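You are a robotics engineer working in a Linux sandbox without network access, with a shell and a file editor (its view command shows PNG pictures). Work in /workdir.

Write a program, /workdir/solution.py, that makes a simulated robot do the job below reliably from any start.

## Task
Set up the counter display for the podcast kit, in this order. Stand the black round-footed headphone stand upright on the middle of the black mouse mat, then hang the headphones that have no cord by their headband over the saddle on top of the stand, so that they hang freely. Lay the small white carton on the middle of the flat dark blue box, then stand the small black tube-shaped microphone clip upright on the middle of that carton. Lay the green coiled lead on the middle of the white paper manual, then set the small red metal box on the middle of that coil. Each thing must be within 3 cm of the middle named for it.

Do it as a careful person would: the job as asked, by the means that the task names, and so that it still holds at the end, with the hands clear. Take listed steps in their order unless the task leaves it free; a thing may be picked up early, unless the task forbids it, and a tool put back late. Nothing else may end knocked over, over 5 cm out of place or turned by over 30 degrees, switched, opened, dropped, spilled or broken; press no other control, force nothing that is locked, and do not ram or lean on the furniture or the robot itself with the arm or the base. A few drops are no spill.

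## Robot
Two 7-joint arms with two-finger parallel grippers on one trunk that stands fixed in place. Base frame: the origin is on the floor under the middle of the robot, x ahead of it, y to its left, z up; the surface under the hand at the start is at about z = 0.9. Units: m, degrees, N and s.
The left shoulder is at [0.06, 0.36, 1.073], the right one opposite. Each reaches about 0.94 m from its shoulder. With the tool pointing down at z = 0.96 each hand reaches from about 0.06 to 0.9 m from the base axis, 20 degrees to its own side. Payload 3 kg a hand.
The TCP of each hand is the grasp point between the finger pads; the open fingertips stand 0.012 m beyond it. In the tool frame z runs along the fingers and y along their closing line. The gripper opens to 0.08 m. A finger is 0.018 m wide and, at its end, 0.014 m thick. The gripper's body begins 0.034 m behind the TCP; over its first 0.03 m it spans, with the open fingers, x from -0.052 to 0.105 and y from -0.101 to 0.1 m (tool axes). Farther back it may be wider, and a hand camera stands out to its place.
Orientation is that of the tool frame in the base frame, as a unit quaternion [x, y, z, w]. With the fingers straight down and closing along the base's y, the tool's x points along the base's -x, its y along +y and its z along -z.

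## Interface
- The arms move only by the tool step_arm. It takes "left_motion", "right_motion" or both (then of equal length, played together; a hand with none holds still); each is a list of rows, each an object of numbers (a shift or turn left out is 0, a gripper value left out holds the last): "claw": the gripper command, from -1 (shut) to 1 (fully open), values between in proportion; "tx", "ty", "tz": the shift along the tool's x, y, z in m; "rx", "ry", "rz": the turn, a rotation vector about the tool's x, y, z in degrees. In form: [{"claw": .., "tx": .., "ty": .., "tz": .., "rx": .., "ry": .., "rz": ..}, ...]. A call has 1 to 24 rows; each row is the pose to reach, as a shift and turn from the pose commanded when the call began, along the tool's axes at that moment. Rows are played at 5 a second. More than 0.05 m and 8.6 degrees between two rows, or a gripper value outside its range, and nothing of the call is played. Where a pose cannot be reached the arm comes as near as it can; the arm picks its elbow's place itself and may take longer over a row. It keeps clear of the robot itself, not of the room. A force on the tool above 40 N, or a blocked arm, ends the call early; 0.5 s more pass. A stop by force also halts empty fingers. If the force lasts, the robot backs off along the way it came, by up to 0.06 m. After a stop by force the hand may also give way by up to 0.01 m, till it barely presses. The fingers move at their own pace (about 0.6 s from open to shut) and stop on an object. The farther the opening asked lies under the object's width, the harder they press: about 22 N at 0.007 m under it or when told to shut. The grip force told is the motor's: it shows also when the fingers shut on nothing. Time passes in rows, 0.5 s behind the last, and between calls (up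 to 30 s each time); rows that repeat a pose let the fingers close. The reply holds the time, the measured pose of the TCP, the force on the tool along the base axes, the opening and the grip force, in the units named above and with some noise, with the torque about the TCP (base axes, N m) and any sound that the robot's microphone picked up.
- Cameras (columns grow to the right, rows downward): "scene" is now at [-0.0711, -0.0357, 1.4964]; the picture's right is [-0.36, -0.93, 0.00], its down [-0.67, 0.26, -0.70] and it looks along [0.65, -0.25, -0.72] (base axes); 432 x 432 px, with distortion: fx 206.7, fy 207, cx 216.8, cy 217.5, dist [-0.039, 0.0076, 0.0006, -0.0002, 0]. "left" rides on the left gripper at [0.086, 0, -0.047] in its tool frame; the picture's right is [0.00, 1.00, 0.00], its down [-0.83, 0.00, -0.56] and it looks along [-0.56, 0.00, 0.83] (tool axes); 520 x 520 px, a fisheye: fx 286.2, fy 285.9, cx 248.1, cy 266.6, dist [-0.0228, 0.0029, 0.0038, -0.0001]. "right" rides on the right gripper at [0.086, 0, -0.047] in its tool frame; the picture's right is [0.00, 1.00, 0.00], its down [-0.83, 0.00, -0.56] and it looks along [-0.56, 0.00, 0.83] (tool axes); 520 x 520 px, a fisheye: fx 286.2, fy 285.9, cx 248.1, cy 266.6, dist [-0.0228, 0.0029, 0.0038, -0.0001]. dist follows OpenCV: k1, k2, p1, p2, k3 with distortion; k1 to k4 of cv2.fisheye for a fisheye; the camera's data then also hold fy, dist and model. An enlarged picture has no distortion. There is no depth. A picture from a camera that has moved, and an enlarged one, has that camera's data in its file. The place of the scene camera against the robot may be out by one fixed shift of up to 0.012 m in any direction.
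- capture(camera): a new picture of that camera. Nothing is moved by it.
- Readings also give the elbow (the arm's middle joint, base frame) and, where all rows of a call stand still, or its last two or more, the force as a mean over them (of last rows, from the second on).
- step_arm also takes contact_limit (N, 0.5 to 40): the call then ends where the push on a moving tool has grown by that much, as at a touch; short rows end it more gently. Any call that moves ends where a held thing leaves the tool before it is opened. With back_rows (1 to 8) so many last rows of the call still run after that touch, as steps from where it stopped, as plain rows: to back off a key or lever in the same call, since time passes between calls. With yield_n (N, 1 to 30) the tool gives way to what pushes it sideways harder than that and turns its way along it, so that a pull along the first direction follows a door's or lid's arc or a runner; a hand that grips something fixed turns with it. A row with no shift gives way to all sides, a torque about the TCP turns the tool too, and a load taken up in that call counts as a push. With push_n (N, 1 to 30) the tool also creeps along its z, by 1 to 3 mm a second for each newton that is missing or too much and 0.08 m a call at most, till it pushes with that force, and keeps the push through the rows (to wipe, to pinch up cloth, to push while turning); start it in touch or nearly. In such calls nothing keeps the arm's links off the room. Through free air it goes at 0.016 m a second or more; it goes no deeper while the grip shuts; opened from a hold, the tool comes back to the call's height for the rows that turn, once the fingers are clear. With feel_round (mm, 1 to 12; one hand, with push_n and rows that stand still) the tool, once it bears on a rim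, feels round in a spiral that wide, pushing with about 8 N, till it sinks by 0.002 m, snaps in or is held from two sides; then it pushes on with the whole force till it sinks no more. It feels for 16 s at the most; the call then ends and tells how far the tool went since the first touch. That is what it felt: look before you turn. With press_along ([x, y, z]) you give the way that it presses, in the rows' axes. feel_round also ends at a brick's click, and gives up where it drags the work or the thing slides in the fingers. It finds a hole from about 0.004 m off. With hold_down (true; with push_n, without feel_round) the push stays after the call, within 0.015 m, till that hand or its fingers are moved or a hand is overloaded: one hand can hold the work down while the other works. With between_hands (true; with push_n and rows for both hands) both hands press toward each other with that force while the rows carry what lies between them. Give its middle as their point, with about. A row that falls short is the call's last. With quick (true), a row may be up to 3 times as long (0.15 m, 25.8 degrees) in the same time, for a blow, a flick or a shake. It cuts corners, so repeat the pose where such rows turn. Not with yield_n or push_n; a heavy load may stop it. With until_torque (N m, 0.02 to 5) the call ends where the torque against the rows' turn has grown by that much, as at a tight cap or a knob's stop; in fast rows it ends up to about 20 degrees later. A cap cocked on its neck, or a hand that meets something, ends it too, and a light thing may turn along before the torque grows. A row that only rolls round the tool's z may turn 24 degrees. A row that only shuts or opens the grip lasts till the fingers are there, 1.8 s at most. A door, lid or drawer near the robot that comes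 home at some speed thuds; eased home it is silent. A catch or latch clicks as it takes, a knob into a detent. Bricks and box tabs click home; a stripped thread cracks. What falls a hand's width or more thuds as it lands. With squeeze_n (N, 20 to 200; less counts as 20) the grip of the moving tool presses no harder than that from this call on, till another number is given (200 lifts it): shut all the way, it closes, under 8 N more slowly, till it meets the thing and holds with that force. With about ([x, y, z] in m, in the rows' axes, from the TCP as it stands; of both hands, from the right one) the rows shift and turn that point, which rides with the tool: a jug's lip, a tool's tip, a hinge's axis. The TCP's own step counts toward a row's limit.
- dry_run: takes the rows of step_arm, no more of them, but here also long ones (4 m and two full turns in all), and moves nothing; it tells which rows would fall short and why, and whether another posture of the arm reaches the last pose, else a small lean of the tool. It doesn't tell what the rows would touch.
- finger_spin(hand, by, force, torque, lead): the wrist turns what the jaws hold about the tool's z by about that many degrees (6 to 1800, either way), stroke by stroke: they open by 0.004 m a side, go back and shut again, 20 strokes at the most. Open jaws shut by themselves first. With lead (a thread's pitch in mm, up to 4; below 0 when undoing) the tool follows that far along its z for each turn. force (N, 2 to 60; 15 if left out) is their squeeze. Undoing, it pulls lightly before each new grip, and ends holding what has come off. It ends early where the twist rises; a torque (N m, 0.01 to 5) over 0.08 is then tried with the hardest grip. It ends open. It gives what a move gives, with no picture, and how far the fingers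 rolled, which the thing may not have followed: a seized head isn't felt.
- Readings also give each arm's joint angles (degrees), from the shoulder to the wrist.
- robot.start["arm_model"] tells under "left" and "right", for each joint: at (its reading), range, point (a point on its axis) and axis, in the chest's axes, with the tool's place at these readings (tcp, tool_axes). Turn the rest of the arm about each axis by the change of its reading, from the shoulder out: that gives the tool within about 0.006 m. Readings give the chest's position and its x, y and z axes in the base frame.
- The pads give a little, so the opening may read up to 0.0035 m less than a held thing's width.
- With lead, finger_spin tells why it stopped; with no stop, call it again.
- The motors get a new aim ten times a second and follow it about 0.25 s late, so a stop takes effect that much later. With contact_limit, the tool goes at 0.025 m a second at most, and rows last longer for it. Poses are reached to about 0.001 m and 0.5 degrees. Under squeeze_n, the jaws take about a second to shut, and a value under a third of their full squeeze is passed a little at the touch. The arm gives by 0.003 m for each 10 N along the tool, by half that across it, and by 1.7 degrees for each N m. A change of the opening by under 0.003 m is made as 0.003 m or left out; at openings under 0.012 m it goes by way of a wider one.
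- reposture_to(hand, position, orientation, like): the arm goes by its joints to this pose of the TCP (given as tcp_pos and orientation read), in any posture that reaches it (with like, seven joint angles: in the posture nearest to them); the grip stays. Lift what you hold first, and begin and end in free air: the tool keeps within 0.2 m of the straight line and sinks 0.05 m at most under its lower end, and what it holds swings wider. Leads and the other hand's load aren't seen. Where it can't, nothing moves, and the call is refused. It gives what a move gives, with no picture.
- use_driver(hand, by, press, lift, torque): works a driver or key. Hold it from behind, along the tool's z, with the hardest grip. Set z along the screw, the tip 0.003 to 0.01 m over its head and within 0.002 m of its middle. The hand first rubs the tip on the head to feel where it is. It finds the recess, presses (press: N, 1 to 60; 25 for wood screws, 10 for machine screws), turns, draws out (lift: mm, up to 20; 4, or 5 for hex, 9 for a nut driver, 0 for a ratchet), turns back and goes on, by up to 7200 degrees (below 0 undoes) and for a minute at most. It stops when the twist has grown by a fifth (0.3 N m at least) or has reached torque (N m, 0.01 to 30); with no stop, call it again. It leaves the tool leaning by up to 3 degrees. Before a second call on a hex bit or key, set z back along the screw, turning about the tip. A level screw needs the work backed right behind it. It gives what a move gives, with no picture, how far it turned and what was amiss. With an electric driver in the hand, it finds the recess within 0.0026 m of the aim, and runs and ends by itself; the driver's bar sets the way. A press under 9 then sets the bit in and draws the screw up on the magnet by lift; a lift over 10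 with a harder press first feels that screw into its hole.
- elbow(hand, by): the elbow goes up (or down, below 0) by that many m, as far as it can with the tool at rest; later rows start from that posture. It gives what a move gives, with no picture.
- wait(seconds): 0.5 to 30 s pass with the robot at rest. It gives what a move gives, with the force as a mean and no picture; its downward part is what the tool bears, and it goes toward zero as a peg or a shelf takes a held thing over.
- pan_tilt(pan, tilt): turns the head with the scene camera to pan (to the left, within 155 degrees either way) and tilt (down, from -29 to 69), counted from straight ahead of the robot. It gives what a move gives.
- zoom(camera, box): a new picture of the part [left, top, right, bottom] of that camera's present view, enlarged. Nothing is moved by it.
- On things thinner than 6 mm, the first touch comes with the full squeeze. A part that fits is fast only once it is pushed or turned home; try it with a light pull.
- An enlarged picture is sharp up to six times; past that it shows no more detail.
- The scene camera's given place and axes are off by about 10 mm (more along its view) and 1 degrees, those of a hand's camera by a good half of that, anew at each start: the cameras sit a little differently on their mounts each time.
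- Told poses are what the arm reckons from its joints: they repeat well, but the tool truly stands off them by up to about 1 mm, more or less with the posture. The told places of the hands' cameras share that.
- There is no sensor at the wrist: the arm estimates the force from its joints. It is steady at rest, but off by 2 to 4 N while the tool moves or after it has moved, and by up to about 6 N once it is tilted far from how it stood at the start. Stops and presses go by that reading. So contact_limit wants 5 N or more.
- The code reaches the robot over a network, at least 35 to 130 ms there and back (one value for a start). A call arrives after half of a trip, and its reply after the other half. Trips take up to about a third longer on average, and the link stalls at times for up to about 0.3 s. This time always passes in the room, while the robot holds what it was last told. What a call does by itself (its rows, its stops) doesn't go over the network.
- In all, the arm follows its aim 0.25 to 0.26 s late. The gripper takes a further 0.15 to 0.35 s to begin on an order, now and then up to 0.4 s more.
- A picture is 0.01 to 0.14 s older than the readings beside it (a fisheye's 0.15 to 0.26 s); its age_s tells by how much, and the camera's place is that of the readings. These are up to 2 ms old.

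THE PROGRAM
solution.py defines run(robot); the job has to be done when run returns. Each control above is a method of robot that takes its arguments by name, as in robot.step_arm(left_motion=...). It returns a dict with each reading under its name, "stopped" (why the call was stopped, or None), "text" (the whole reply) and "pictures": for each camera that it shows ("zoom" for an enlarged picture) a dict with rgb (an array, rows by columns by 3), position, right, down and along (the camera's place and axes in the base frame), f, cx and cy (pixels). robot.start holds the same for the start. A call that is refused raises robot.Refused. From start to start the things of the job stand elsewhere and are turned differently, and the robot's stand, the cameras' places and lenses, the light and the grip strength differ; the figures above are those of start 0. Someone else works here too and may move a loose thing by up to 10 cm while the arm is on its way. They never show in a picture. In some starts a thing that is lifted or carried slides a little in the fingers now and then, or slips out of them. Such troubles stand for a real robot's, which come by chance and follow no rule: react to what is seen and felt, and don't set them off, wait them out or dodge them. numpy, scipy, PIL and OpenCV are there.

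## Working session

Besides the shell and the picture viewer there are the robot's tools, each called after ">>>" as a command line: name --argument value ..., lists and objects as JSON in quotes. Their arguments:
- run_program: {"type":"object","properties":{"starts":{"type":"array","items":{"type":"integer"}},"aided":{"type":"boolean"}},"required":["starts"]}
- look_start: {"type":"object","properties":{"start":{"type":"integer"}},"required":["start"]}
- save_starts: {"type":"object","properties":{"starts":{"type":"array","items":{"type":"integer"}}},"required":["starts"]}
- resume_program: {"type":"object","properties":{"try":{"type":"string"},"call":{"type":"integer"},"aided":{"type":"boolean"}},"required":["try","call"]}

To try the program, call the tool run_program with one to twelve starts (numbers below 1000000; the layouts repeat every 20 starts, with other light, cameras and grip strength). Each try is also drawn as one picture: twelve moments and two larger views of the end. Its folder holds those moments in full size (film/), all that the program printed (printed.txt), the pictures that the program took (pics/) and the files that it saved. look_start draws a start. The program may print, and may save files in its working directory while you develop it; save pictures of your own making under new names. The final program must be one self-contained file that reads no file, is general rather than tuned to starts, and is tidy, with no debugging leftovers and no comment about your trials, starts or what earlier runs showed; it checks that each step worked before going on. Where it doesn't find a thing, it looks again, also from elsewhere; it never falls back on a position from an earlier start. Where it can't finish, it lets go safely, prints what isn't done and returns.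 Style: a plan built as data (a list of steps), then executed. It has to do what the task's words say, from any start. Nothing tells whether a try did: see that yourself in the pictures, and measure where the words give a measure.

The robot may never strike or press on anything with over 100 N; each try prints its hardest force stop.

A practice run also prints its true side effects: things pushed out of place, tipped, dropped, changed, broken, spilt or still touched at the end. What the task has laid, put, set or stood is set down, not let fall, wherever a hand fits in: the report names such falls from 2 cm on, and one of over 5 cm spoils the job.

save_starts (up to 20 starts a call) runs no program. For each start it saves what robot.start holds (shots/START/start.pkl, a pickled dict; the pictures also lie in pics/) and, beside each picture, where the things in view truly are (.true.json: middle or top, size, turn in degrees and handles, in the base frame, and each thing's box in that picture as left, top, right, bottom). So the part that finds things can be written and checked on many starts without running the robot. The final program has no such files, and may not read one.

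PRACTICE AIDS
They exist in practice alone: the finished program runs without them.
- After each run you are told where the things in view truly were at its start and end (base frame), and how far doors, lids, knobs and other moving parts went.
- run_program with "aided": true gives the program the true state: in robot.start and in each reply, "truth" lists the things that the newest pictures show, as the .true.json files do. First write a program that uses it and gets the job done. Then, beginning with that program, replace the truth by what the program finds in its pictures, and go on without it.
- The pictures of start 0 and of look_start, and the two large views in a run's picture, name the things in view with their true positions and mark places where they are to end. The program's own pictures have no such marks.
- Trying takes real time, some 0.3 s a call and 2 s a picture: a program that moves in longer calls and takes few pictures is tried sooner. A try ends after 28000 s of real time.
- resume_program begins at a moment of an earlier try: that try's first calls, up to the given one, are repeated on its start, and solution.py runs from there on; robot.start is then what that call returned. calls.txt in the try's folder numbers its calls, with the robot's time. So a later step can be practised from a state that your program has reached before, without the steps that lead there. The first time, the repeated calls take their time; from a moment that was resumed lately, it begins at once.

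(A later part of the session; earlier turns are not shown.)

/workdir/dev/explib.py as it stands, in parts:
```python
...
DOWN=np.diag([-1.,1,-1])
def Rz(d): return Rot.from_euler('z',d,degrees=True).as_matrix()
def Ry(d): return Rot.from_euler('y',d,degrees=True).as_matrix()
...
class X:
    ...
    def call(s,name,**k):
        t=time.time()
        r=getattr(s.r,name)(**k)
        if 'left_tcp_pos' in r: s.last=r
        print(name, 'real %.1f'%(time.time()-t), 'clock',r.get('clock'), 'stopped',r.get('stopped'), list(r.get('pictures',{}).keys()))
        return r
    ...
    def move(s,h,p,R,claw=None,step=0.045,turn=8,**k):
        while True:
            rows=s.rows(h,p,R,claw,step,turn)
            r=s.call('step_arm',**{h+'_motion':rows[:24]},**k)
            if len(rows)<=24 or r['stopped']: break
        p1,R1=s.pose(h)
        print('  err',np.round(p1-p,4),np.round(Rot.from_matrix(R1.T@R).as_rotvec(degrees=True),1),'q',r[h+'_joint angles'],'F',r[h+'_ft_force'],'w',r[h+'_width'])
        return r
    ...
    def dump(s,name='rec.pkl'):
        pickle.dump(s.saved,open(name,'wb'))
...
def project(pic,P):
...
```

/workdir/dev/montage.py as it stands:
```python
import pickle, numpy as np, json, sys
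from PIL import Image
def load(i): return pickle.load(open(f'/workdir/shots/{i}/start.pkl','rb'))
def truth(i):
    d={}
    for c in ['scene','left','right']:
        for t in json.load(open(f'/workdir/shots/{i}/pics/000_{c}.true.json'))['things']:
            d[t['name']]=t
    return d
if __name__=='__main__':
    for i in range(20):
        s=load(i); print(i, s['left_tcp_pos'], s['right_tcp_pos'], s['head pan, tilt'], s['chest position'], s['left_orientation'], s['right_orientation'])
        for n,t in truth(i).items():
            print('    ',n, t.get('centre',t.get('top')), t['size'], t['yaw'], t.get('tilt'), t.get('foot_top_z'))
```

```bash
cd /workdir; grep err runs/003_start0/printed.txt | cut -c1-150; python3 - <<'E'
import pickle, numpy as np
from PIL import Image
d=pickle.load(open('runs/003_start0/rec.pkl','rb'))
z=[(t,p) for t,p in d if not t.endswith('full') and t!='scene']
print([(t,p['rgb'].shape) for t,p in z])
def grid(ims,n):
    ims=[np.pad(i,((0,520-i.shape[0]),(0,520-i.shape[1]),(0,0))) for i in ims]
    while len(ims)%n: ims.append(ims[0]*0)
    return np.vstack([np.hstack(ims[i:i+n]) for i in range(0,len(ims),n)])
g=lambda a:(255*(a/255.)**0.7).astype(np.uint8)
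Image.fromarray(g(grid([p['rgb'] for t,p in z[:7]]+[d[-2][1]['rgb']],4))).save('view/a.png')
Image.fromarray(g(grid([p['rgb'] for t,p in z[7:]]+[d[-1][1]['rgb']],4))).save('view/b.png')
E
```

```text
  err [ 0.0005 -0.0003 -0.0002] [ 0.3 -0.2  0. ] q [5.7, -40.5, -16.8, 102.4, -11.8, 116.5, -12.5] F [-0.8, -0.8, 1.6] w 0.0801
  err [-0.0005 -0.0005 -0.    ] [-0.3 -0.2  0.1] q [48.8, -30.1, -1.5, 126.5, -7.6, 75.4, 41.9] F [0.6, -0.1, 0.5] w 0.0801
  err [0.001  0.0009 0.0007] [ 0.4 -0.4 -0.1] q [67.0, -37.6, -46.8, 126.1, -9.8, 70.2, -56.5] F [-0.3, -0.5, -0.7] w 0.0801
  err [-0.0003 -0.0009  0.0012] [ 0.  -0.1 -0.2] q [79.2, -23.7, -48.0, 118.0, -1.5, 65.1, -50.9] F [-0.1, -0.3, -0.2] w 0.0801
  err [0.0002 0.0003 0.0001] [-0.2  0.6  0.2] q [76.6, 21.3, -45.8, 72.5, -3.4, 107.3, -52.6] F [0.3, 1.6, 2.7] w 0.0801
  err [0.     0.001  0.0002] [-0.  -0.  -0.2] q [81.6, -26.3, -33.8, 124.4, -31.2, 64.7, 51.8] F [0.2, 1.4, 1.1] w 0.0801
  err [0.0001 0.0002 0.0007] [ 0.3 -0.2 -0.1] q [84.6, -62.4, -32.0, 146.3, -28.3, 91.2, 7.3] F [0.5, 0.1, 0.3] w 0.0801
  err [-0.0011 -0.0001  0.0003] [-0.4 -0.   0.3] q [82.5, -81.9, -57.0, 159.2, -47.0, 74.6, -25.6] F [-0.9, -0.6, -0.1] w 0.0801
  err [-0.0012 -0.0005 -0.0006] [0.2 0.4 0.2] q [68.8, -60.5, -23.0, 115.6, -23.5, 120.3, -0.3] F [-0.2, 0.6, 0.7] w 0.0801
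  err [ 0.001   0.0002 -0.0006] [-0.1  0.1  0.3] q [3.7, -71.0, -19.1, 141.8, -17.1, 101.6, -17.3] F [0.6, -1.3, 2.4] w 0.0801
  err [-0.0008 -0.001   0.0007] [ 0.2 -0.   0.1] q [55.6, -59.7, -65.1, 104.3, -32.7, 108.7, -102.3] F [-0.6, 0.4, -0.4] w 0.0801
  err [ 0.0008 -0.0003  0.0002] [ 0.  -0.2 -0.7] q [43.0, -51.3, -18.8, 131.5, -46.6, 107.4, -76.6] F [-0.1, -1.9, 0.8] w 0.0801
  err [0.0005 0.0004 0.0001] [ 0.3 -0.1  0.3] q [25.8, -67.4, -36.1, 136.5, -26.3, 96.0, -42.9] F [-0.1, -1.1, 0.6] w 0.0801
  err [-0.0608  0.0179  0.0187] [-0.7  4.6  6. ] q [149.1, -57.2, -144.8, 26.9, -35.8, 118.6, -23.8] F [0.3, -0.7, 0.2] w 0.0801
  err [ 0.0001  0.     -0.0007] [ 0.1 -0.4  0.1] q [96.8, -28.4, -113.0, 95.3, -25.8, 69.2, -11.6] F [-0.7, 0.0, -0.5] w 0.0801
  err [-0.001  -0.0017 -0.0003] [ 0.3  0.7 -0.2] q [83.3, 20.5, -112.7, 118.0, 19.2, 74.7, -16.9] F [0.5, -2.2, 0.0] w 0.0801
[('stand1', (520, 520, 3)), ('stand2', (520, 520, 3)), ('saddle1', (520, 520, 3)), ('saddle2', (520, 520, 3)), ('saddle3', (520, 520, 3)), ('clip1', (520, 520, 3)), ('clip2', (520, 520, 3)), ('hp1', (520, 520, 3)), ('hp2', (520, 520, 3)), ('hp3', (520, 520, 3)), ('hp4', (520, 520, 3)), ('coil1', (520, 520, 3)), ('coil2', (520, 520, 3)), ('red', (520, 520, 3))]
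```

View /workdir/view/a.png

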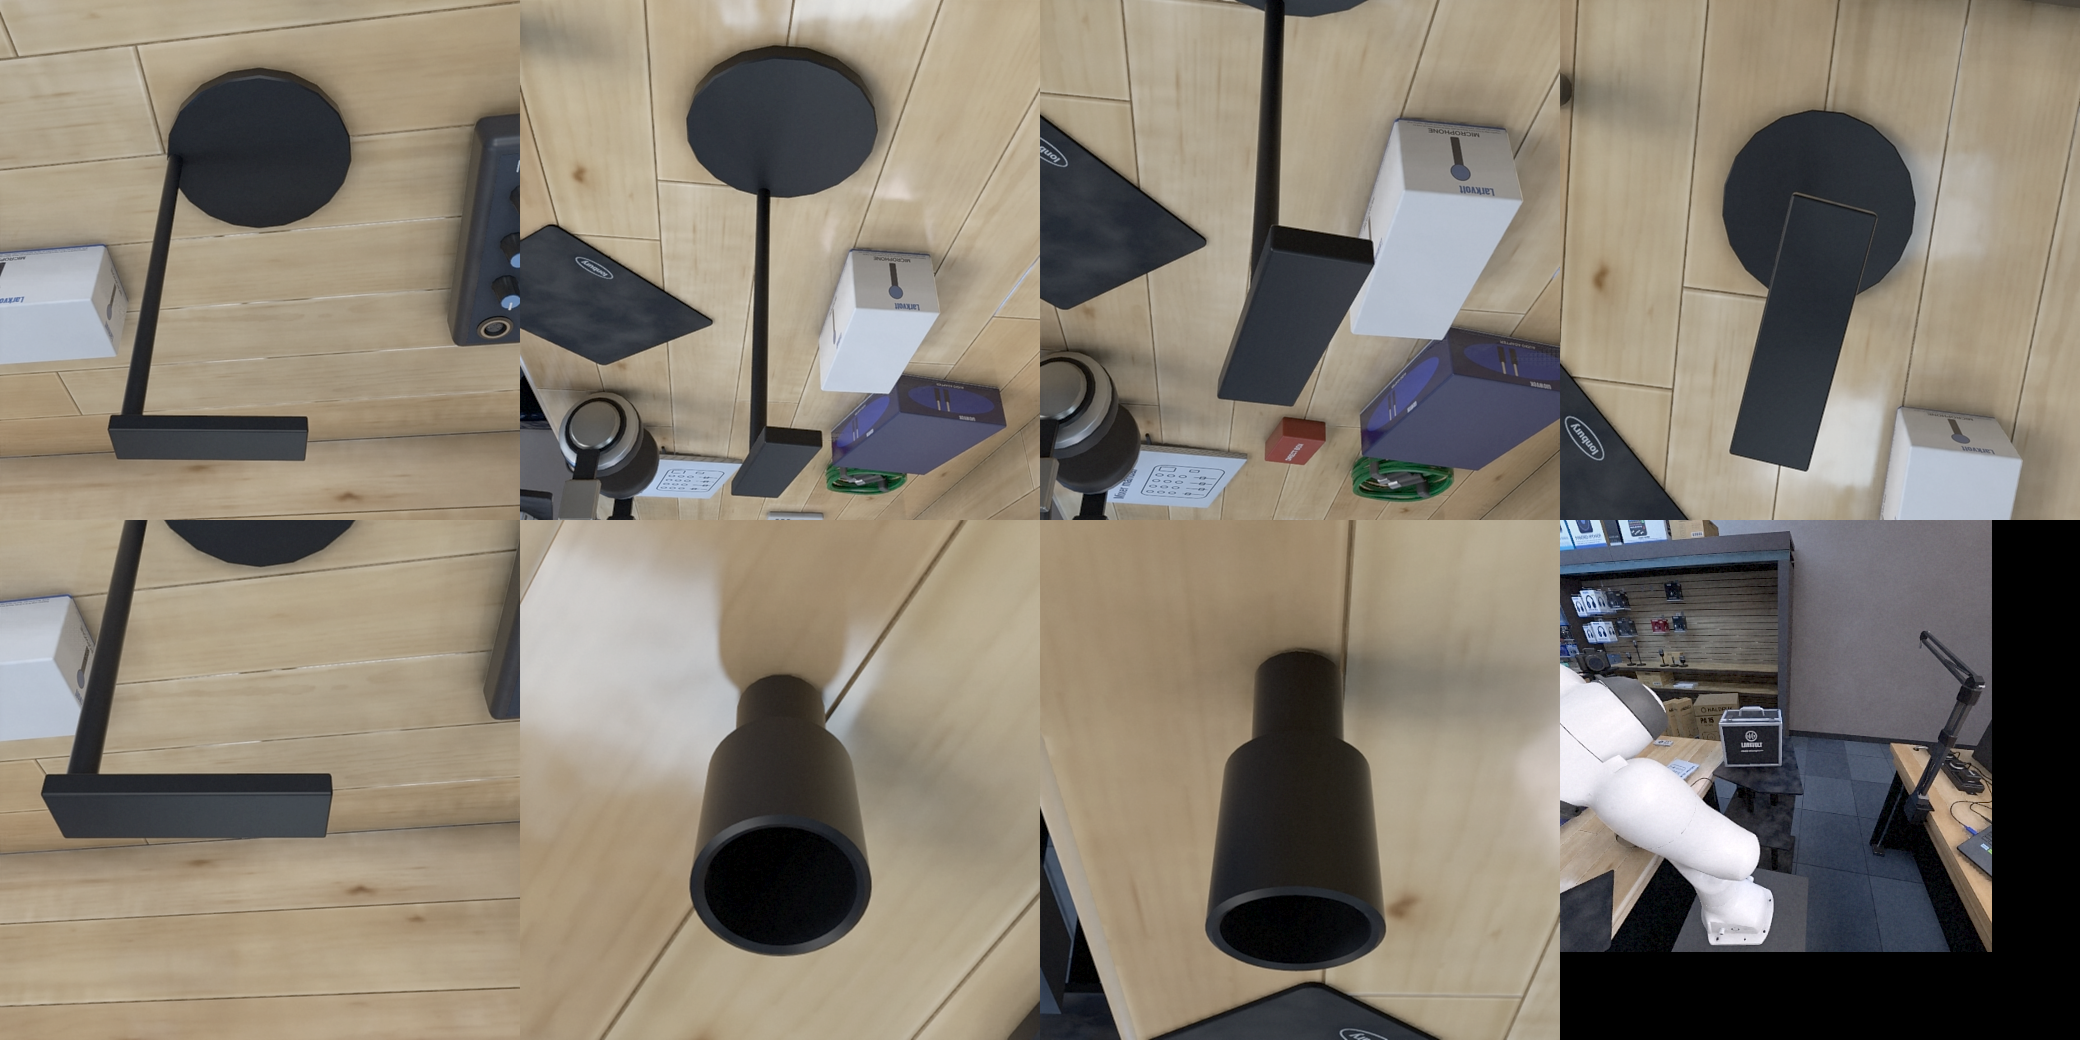

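View /workdir/view/b.png

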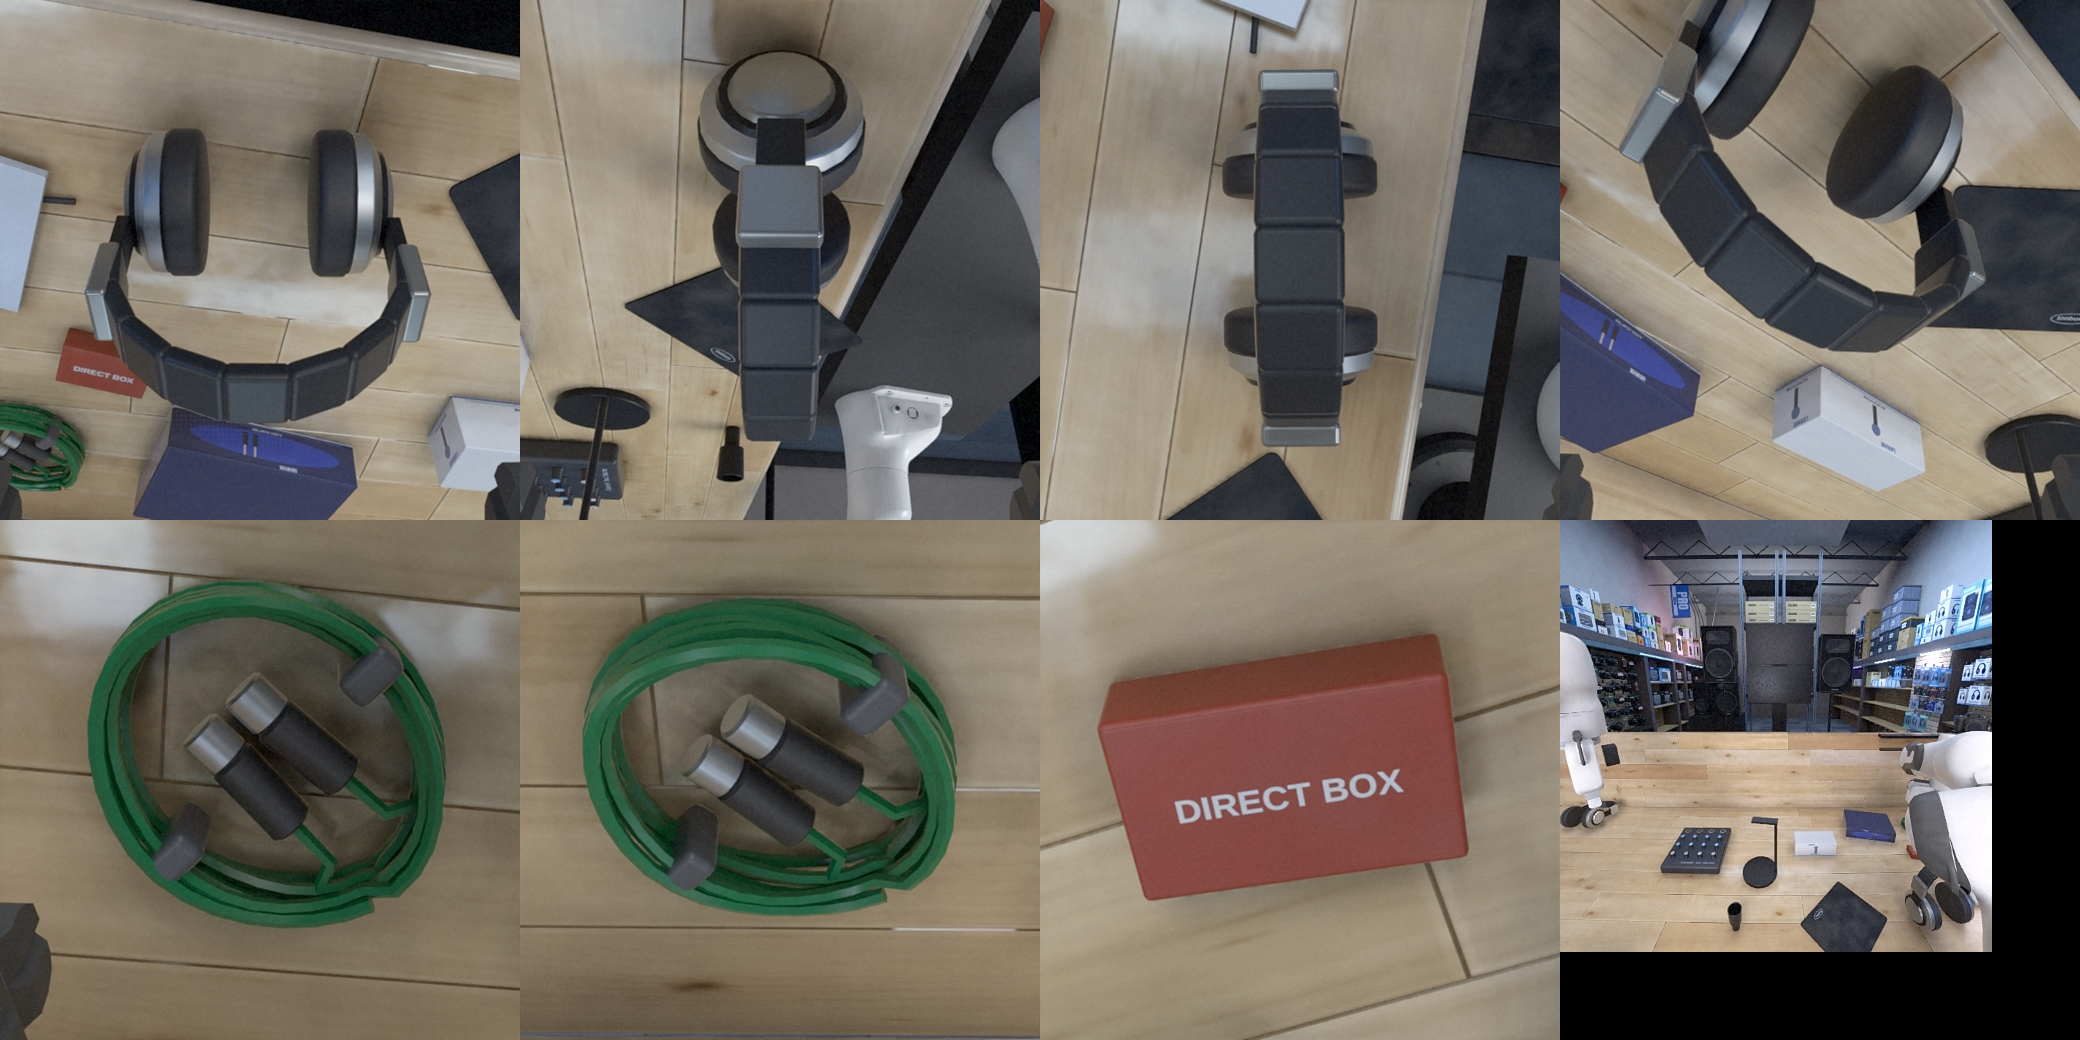

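View /workdir/runs/003_start0/film.png

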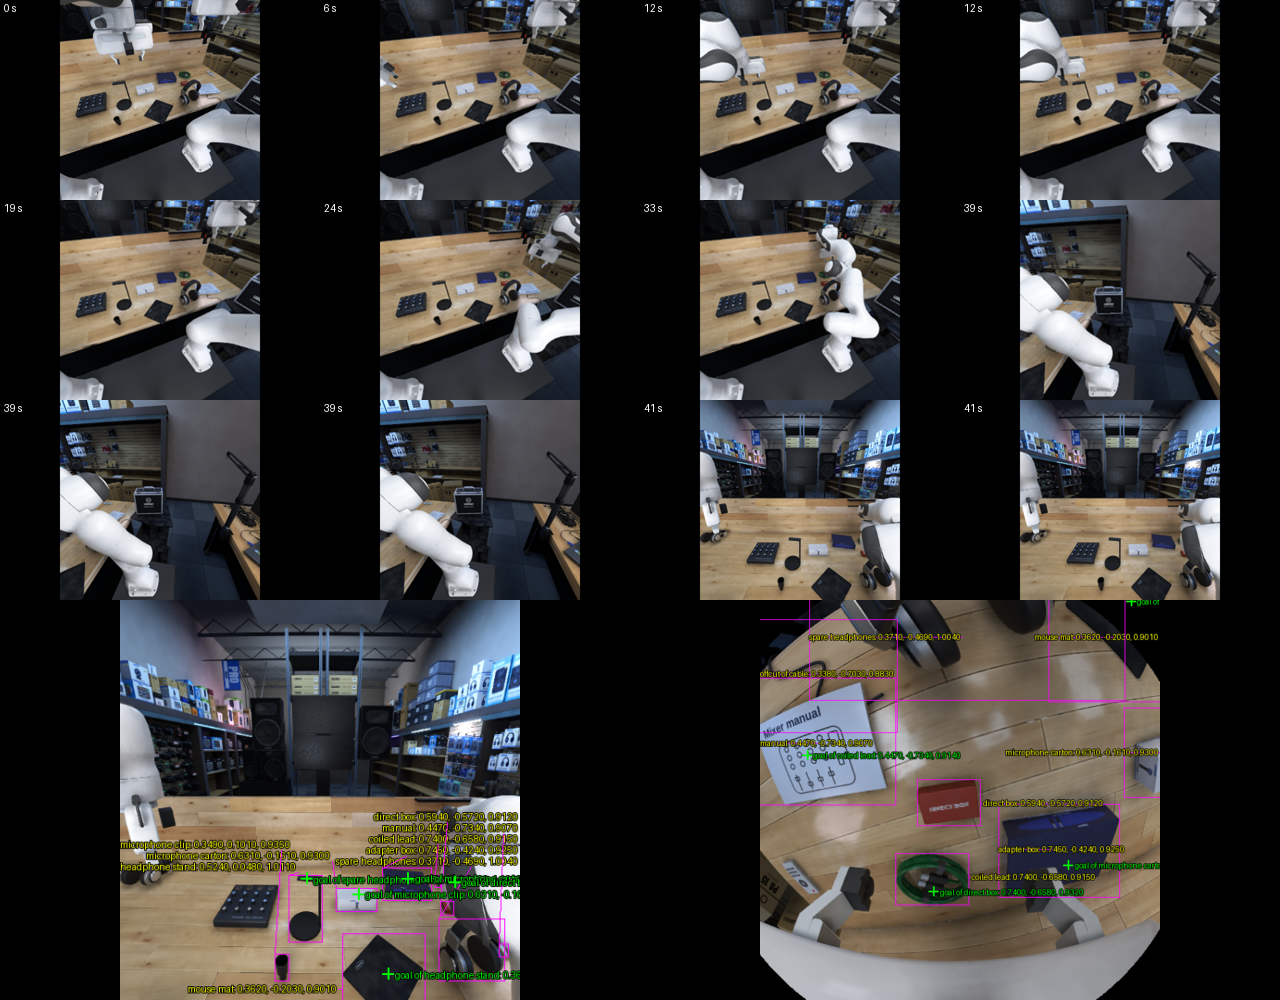

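```bash
cd /workdir; cat > dev/geo.py <<'E'
import numpy as np, cv2, pickle, json
from PIL import Image
import sys; sys.path.insert(0,'/workdir/dev')
from explib import project, Rz, Ry, Rx, DOWN
from montage import load, truth
def rays(pic,uv):
    uv=np.atleast_2d(np.array(uv,float)); f=pic['f']; fy=pic.get('fy',f)
    x=(uv[:,0]-pic['cx'])/f; y=(uv[:,1]-pic['cy'])/fy
    if pic.get('model')=='fisheye':
        rd=np.hypot(x,y); th=rd.copy(); k=pic['dist']
        for _ in range(10):
            t2=th*th; th=rd/(1+t2*(k[0]+t2*(k[1]+t2*(k[2]+t2*k[3]))))
        s=np.sin(th)/np.maximum(rd,1e-9); d=np.c_[x*s,y*s,np.cos(th)]
    else:
        if pic.get('model')=='radial':
            K=np.eye(3); q=cv2.undistortPoints(np.c_[x,y][:,None],K,np.array(pic['dist']))[:,0]; x,y=q.T
        d=np.c_[x,y,np.ones_like(x)]; d/=np.linalg.norm(d,axis=1)[:,None]
    return d@np.array([pic['right'],pic['down'],pic['along']])
def onplane(pic,uv,z):
    d=rays(pic,uv); return pic['position']+d*((z-pic['position'][2])/d[:,2])[:,None]
def tri(*pairs):
    A=np.zeros((3,3));b=np.zeros(3)
    for pic,uv in pairs:
        d=rays(pic,uv)[0]; M=np.eye(3)-np.outer(d,d); A+=M; b+=M@pic['position']
    p=np.linalg.solve(A,b)
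    return p,[np.round(project(pic,p)[0]-uv,1) for pic,uv in pairs]
def ortho(pic,z=0.9,x0=0.05,x1=1.15,y0=-1.2,y1=0.9,res=0.002):
    xs=np.arange(x1,x0,-res); ys=np.arange(y1,y0,-res)
    X,Y=np.meshgrid(xs,ys,indexing='ij')
    uv=project(pic,np.c_[X.ravel(),Y.ravel(),np.full(X.size,z)]).reshape(*X.shape,2).astype(np.float32)
    return cv2.remap(pic['rgb'],uv[...,0],uv[...,1],cv2.INTER_LINEAR)
def grid(ims,n):
    H=max(i.shape[0] for i in ims); W=max(i.shape[1] for i in ims)
    ims=[np.pad(i,((0,H-i.shape[0]),(0,W-i.shape[1]),(0,0))) for i in ims]
    while len(ims)%n: ims.append(ims[0]*0)
    return np.vstack([np.hstack(ims[i:i+n]) for i in range(0,len(ims),n)])
def save(a,name): Image.fromarray(a).save('/workdir/view/'+name+'.png')
def gam(a,g=0.7): return (255*(a/255.)**g).astype(np.uint8)
E
python3 - <<'E'
import sys; sys.path.insert(0,'dev')
from geo import *
ims=[]
for i in [0,1,4,18,19,13]:
    s=load(i)['pictures']; res=0.003
    a=ortho(s['right'],res=res); b=ortho(s['left'],res=res); k=int((0.9+0.15)/res); a[:,:k]=b[:,:k]
    for x in np.arange(0.1,1.15,0.1):
        r=int((1.15-x)/res); a[r,::4]=(255,0,0); cv2.putText(a,'%.1f'%x,(0,r),0,0.4,(255,255,0))
    for y in np.arange(-1.2,0.9,0.2):
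        c=min(a.shape[1]-1,int((0.9-y)/res)); a[::4,c]=(255,0,0); cv2.putText(a,'%.1f'%y,(c,12),0,0.4,(255,255,0))
    ims.append(a)
save(grid(ims,2),'a')
E
```

```text
(no output)
```

View /workdir/view/a.png

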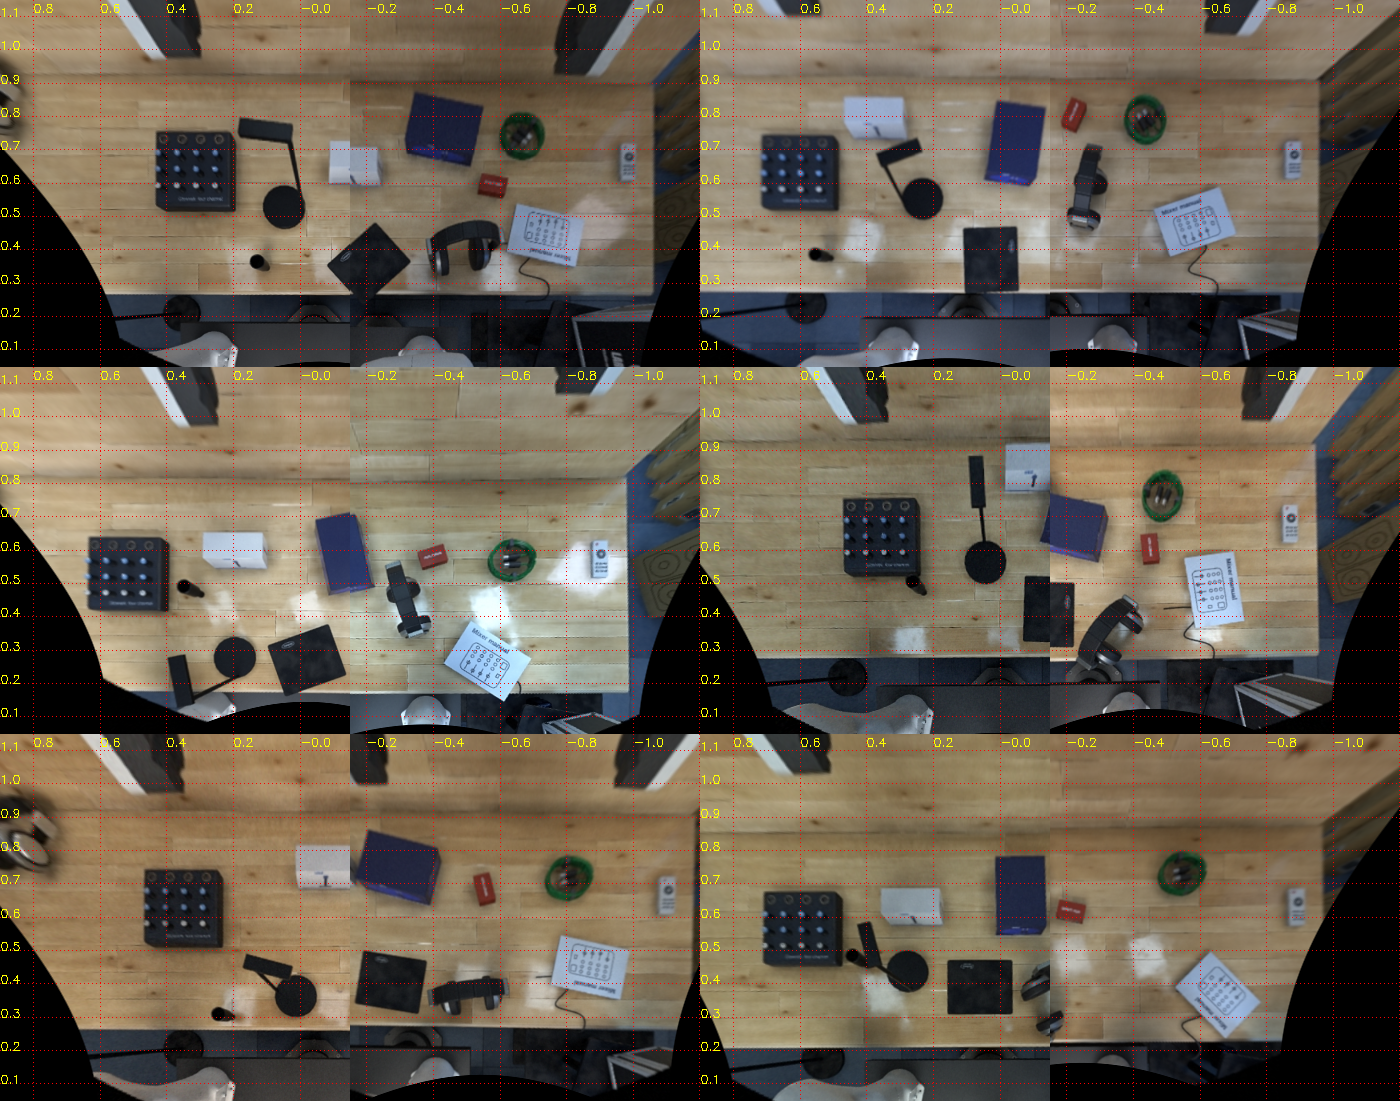

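```bash
cd /workdir; cat > dev/e3.py <<'E'
def run(robot):
    x=X(robot)
    def cap(h,tag): 
        r=x.call('capture',camera=h); x.saved.append((tag,r['pictures'][h]))
    def zoom(h,tag,box):
        r=x.call('zoom',camera=h,box=box); x.saved.append((tag,r['pictures']['zoom']))
    x.move('left',[0.35,0.45,1.35],DOWN)
    x.move('right',[0.5,-0.35,1.5],Rz(-25)@Ry(-35)@DOWN); zoom('right','r1',[80,80,420,420])
    x.move('right',[0.5,-0.75,1.45],Ry(-35)@DOWN); zoom('right','r2',[80,80,420,420])
    x.call('pan_tilt',pan=-28,tilt=15); zoom('scene','s1',[136,136,296,296])
    x.move('right',[0.45,-0.5,1.4],Rz(-115)@Ry(-10)@DOWN); zoom('right','r3',[60,20,440,400])
    x.call('pan_tilt',pan=-80,tilt=25); zoom('scene','s2',[116,116,316,316])
    x.call('pan_tilt',pan=-140,tilt=20); cap('scene','s3')
    x.call('pan_tilt',pan=140,tilt=20); cap('scene','s4')
    x.move('left',[0.45,0.45,1.4],Rz(70)@Ry(-25)@DOWN); cap('left','l1')
    x.dump()
E
cat dev/explib.py dev/e3.py > solution.py
```

```text
(no output)
```

>>> run_program --starts '[0]'

```text
start 0: the program ran to its end; ended at 24 s after 17 calls; force stops 0; side effects: none; picture: runs/004_start0/film.png
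truly, at the start (base frame, m): headphone stand middle [0.524, 0.048, 1.011], turned 173.0 degrees; mouse mat middle [0.362, -0.203, 0.901], turned -48.0 degrees; spare headphones middle [0.371, -0.469, 1.004], turned 99.0 degrees; headphone stand saddle top [0.524, 0.048, 1.121], turned 173.0 degrees; microphone carton middle [0.631, -0.161, 0.93], turned 0.0 degrees; adapter box middle [0.745, -0.424, 0.925], turned 168.0 degrees; microphone clip middle [0.349, 0.101, 0.935], turned 75.0 degrees; coiled lead middle [0.74, -0.658, 0.915], turned 140.0 degrees; manual middle [0.447, -0.734, 0.907], turned 78.0 degrees; direct box middle [0.594, -0.572, 0.912], turned 80.0 degrees
truly, at the end (base frame, m): mouse mat middle [0.362, -0.203, 0.901], turned -48.0 degrees; spare headphones middle [0.371, -0.469, 1.004], turned 99.0 degrees; microphone carton middle [0.631, -0.161, 0.93], turned 0.0 degrees; adapter box middle [0.745, -0.424, 0.925], turned 168.0 degrees; coiled lead middle [0.74, -0.658, 0.915], turned 140.0 degrees; manual middle [0.447, -0.734, 0.907], turned 78.0 degrees; direct box middle [0.594, -0.572, 0.912], turned 80.0 degrees; boom forearm middle [0.149, 0.595, 1.275], turned to -0.0 degrees (shut -40.0, open 60.0)
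truly, parts that move: rear case latch turns from 0 (shut) to 80 (open) degrees: -0 at the start, -0 to -0 on the way, -0 at the end; boom forearm turns from -40 (shut) to 60 (open) degrees: -0 at the start, -0 to -0 on the way, -0 at the end
step_arm real 11.7 clock 3.0 stopped None []
  err [-0.0004  0.0004  0.0001] [-0.3  0.  -0.1] q [41.9, -49.2, -27.8, 110.6, -22.3, 113.3, 13.5] F [0.8, 0.4, 1.3] w 0.0801
step_arm real 4.7 clock 5.0 stopped None []
  err [0.0008 0.0005 0.0002] [ 0.2 -0.2  0.1] q [-2.6, -24.8, 7.5, 90.5, -13.5, 83.3, 27.9] F [-0.5, -1.3, 1.1] w 0.0801
zoom real 2.2 clock None stopped None ['zoom']
step_arm real 3.7 clock 7.6 stopped None []
  err [-0.0031  0.0005  0.0033] [-0.4  0.4  0.4] q [-1.3, -0.2, -48.8, 72.1, 26.1, 84.0, -47.5] F [-0.8, -1.4, 0.6] w 0.0801
zoom real 2.3 clock None stopped None ['zoom']
pan_tilt real 2.2 clock 9.2 stopped None []
zoom real 1.4 clock None stopped None ['zoom']
step_arm real 5.5 clock 13.0 stopped None []
  err [0.0001 0.0003 0.0012] [-0.3 -0.2 -0.1] q [-11.4, -14.9, -2.0, 85.0, -10.9, 111.7, 97.9] F [0.2, -0.9, 0.3] w 0.0801
zoom real 2.4 clock None stopped None ['zoom']
pan_tilt real 2.0 clock 14.9 stopped None []
zoom real 1.0 clock None stopped None ['zoom']
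pan_tilt real 1.7 clock 16.9 stopped None []
capture real 1.4 clock None stopped None ['scene']
pan_tilt real 5.9 clock 21.4 stopped None []
capture real 1.1 clock None stopped None ['scene']
step_arm real 3.3 clock 24.2 stopped None []
  err [-0.0003  0.0007  0.0002] [-0.  -0.   0.6] q [23.0, -29.2, -14.6, 101.5, -32.2, 100.2, 72.7] F [0.0, 2.1, 3.4] w 0.0801
capture real 2.1 clock None stopped None ['left']
```

```bash
cd /workdir; python3 - <<'E'
import sys; sys.path.insert(0,'dev')
from geo import *
import glob
d=pickle.load(open(sorted(glob.glob('runs/*/rec.pkl'))[-1],'rb'))
save(gam(grid([p['rgb'] for t,p in d],4)),'a')
E
```

```text
(no output)
```

View /workdir/view/a.png

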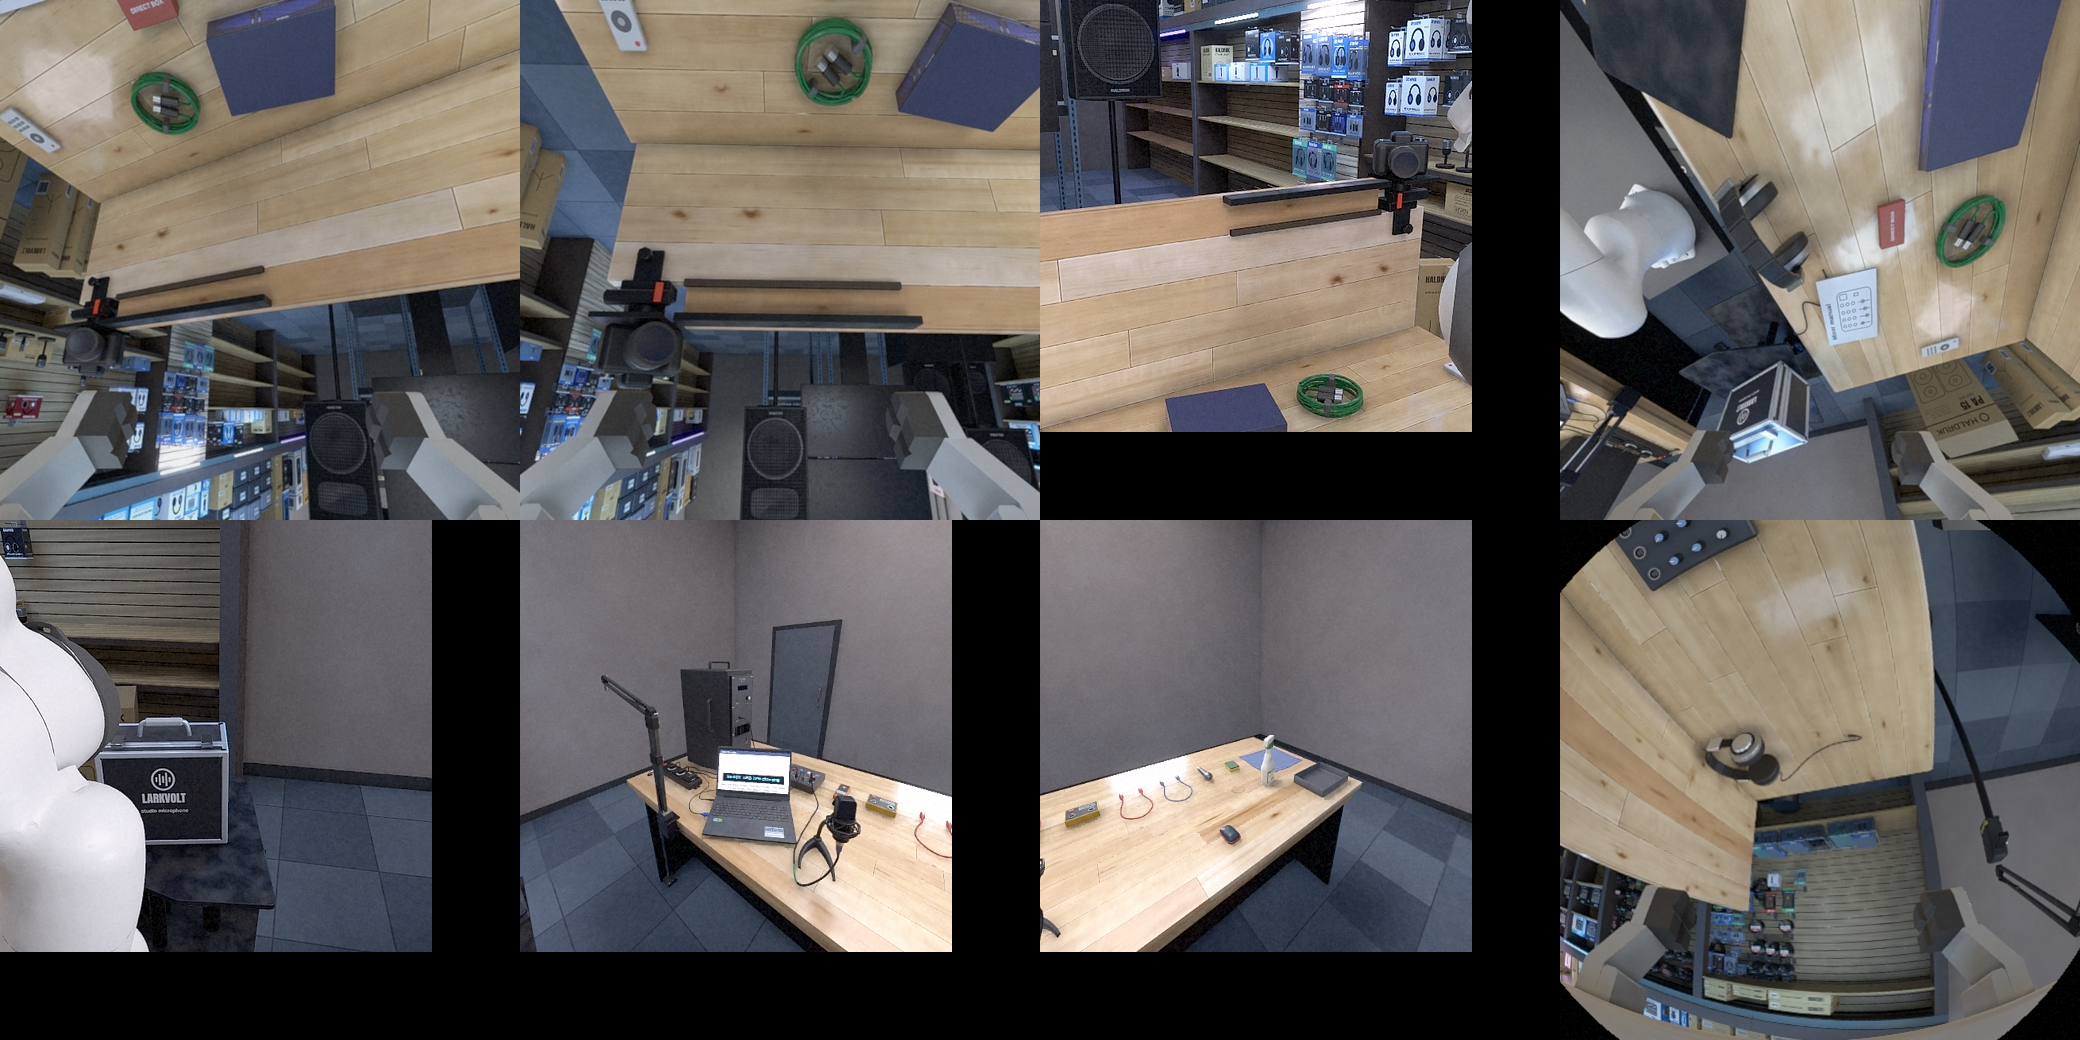

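```bash
cd /workdir; cat > dev/e4.py <<'E'
def run(robot):
    x=X(robot)
    def cap(h,tag): 
        r=x.call('capture',camera=h); x.saved.append((tag,r['pictures'][h])); show(r)
    def show(r):
        for t in r['truth']:
            if 'boom' in t['name'] or 'case' in t['name'] or 'stand' in t['name'] and 'headphone' not in t['name']: print(t)
    x.move('left',[0.52,0.15,1.35],Rz(10)@DOWN)
    x.call('pan_tilt',pan=75,tilt=15); cap('scene','s1')
    x.move('left',[0.52,0.35,1.35],Rz(115)@Ry(-40)@DOWN); cap('left','l1')
    x.move('right',[0.5,-0.45,1.4],Rz(-125)@Ry(-25)@DOWN); cap('right','r1')
    x.call('pan_tilt',pan=-75,tilt=20); cap('scene','s2')
    x.dump()
E
cat dev/explib.py dev/e4.py > solution.py
```

```text
(no output)
```

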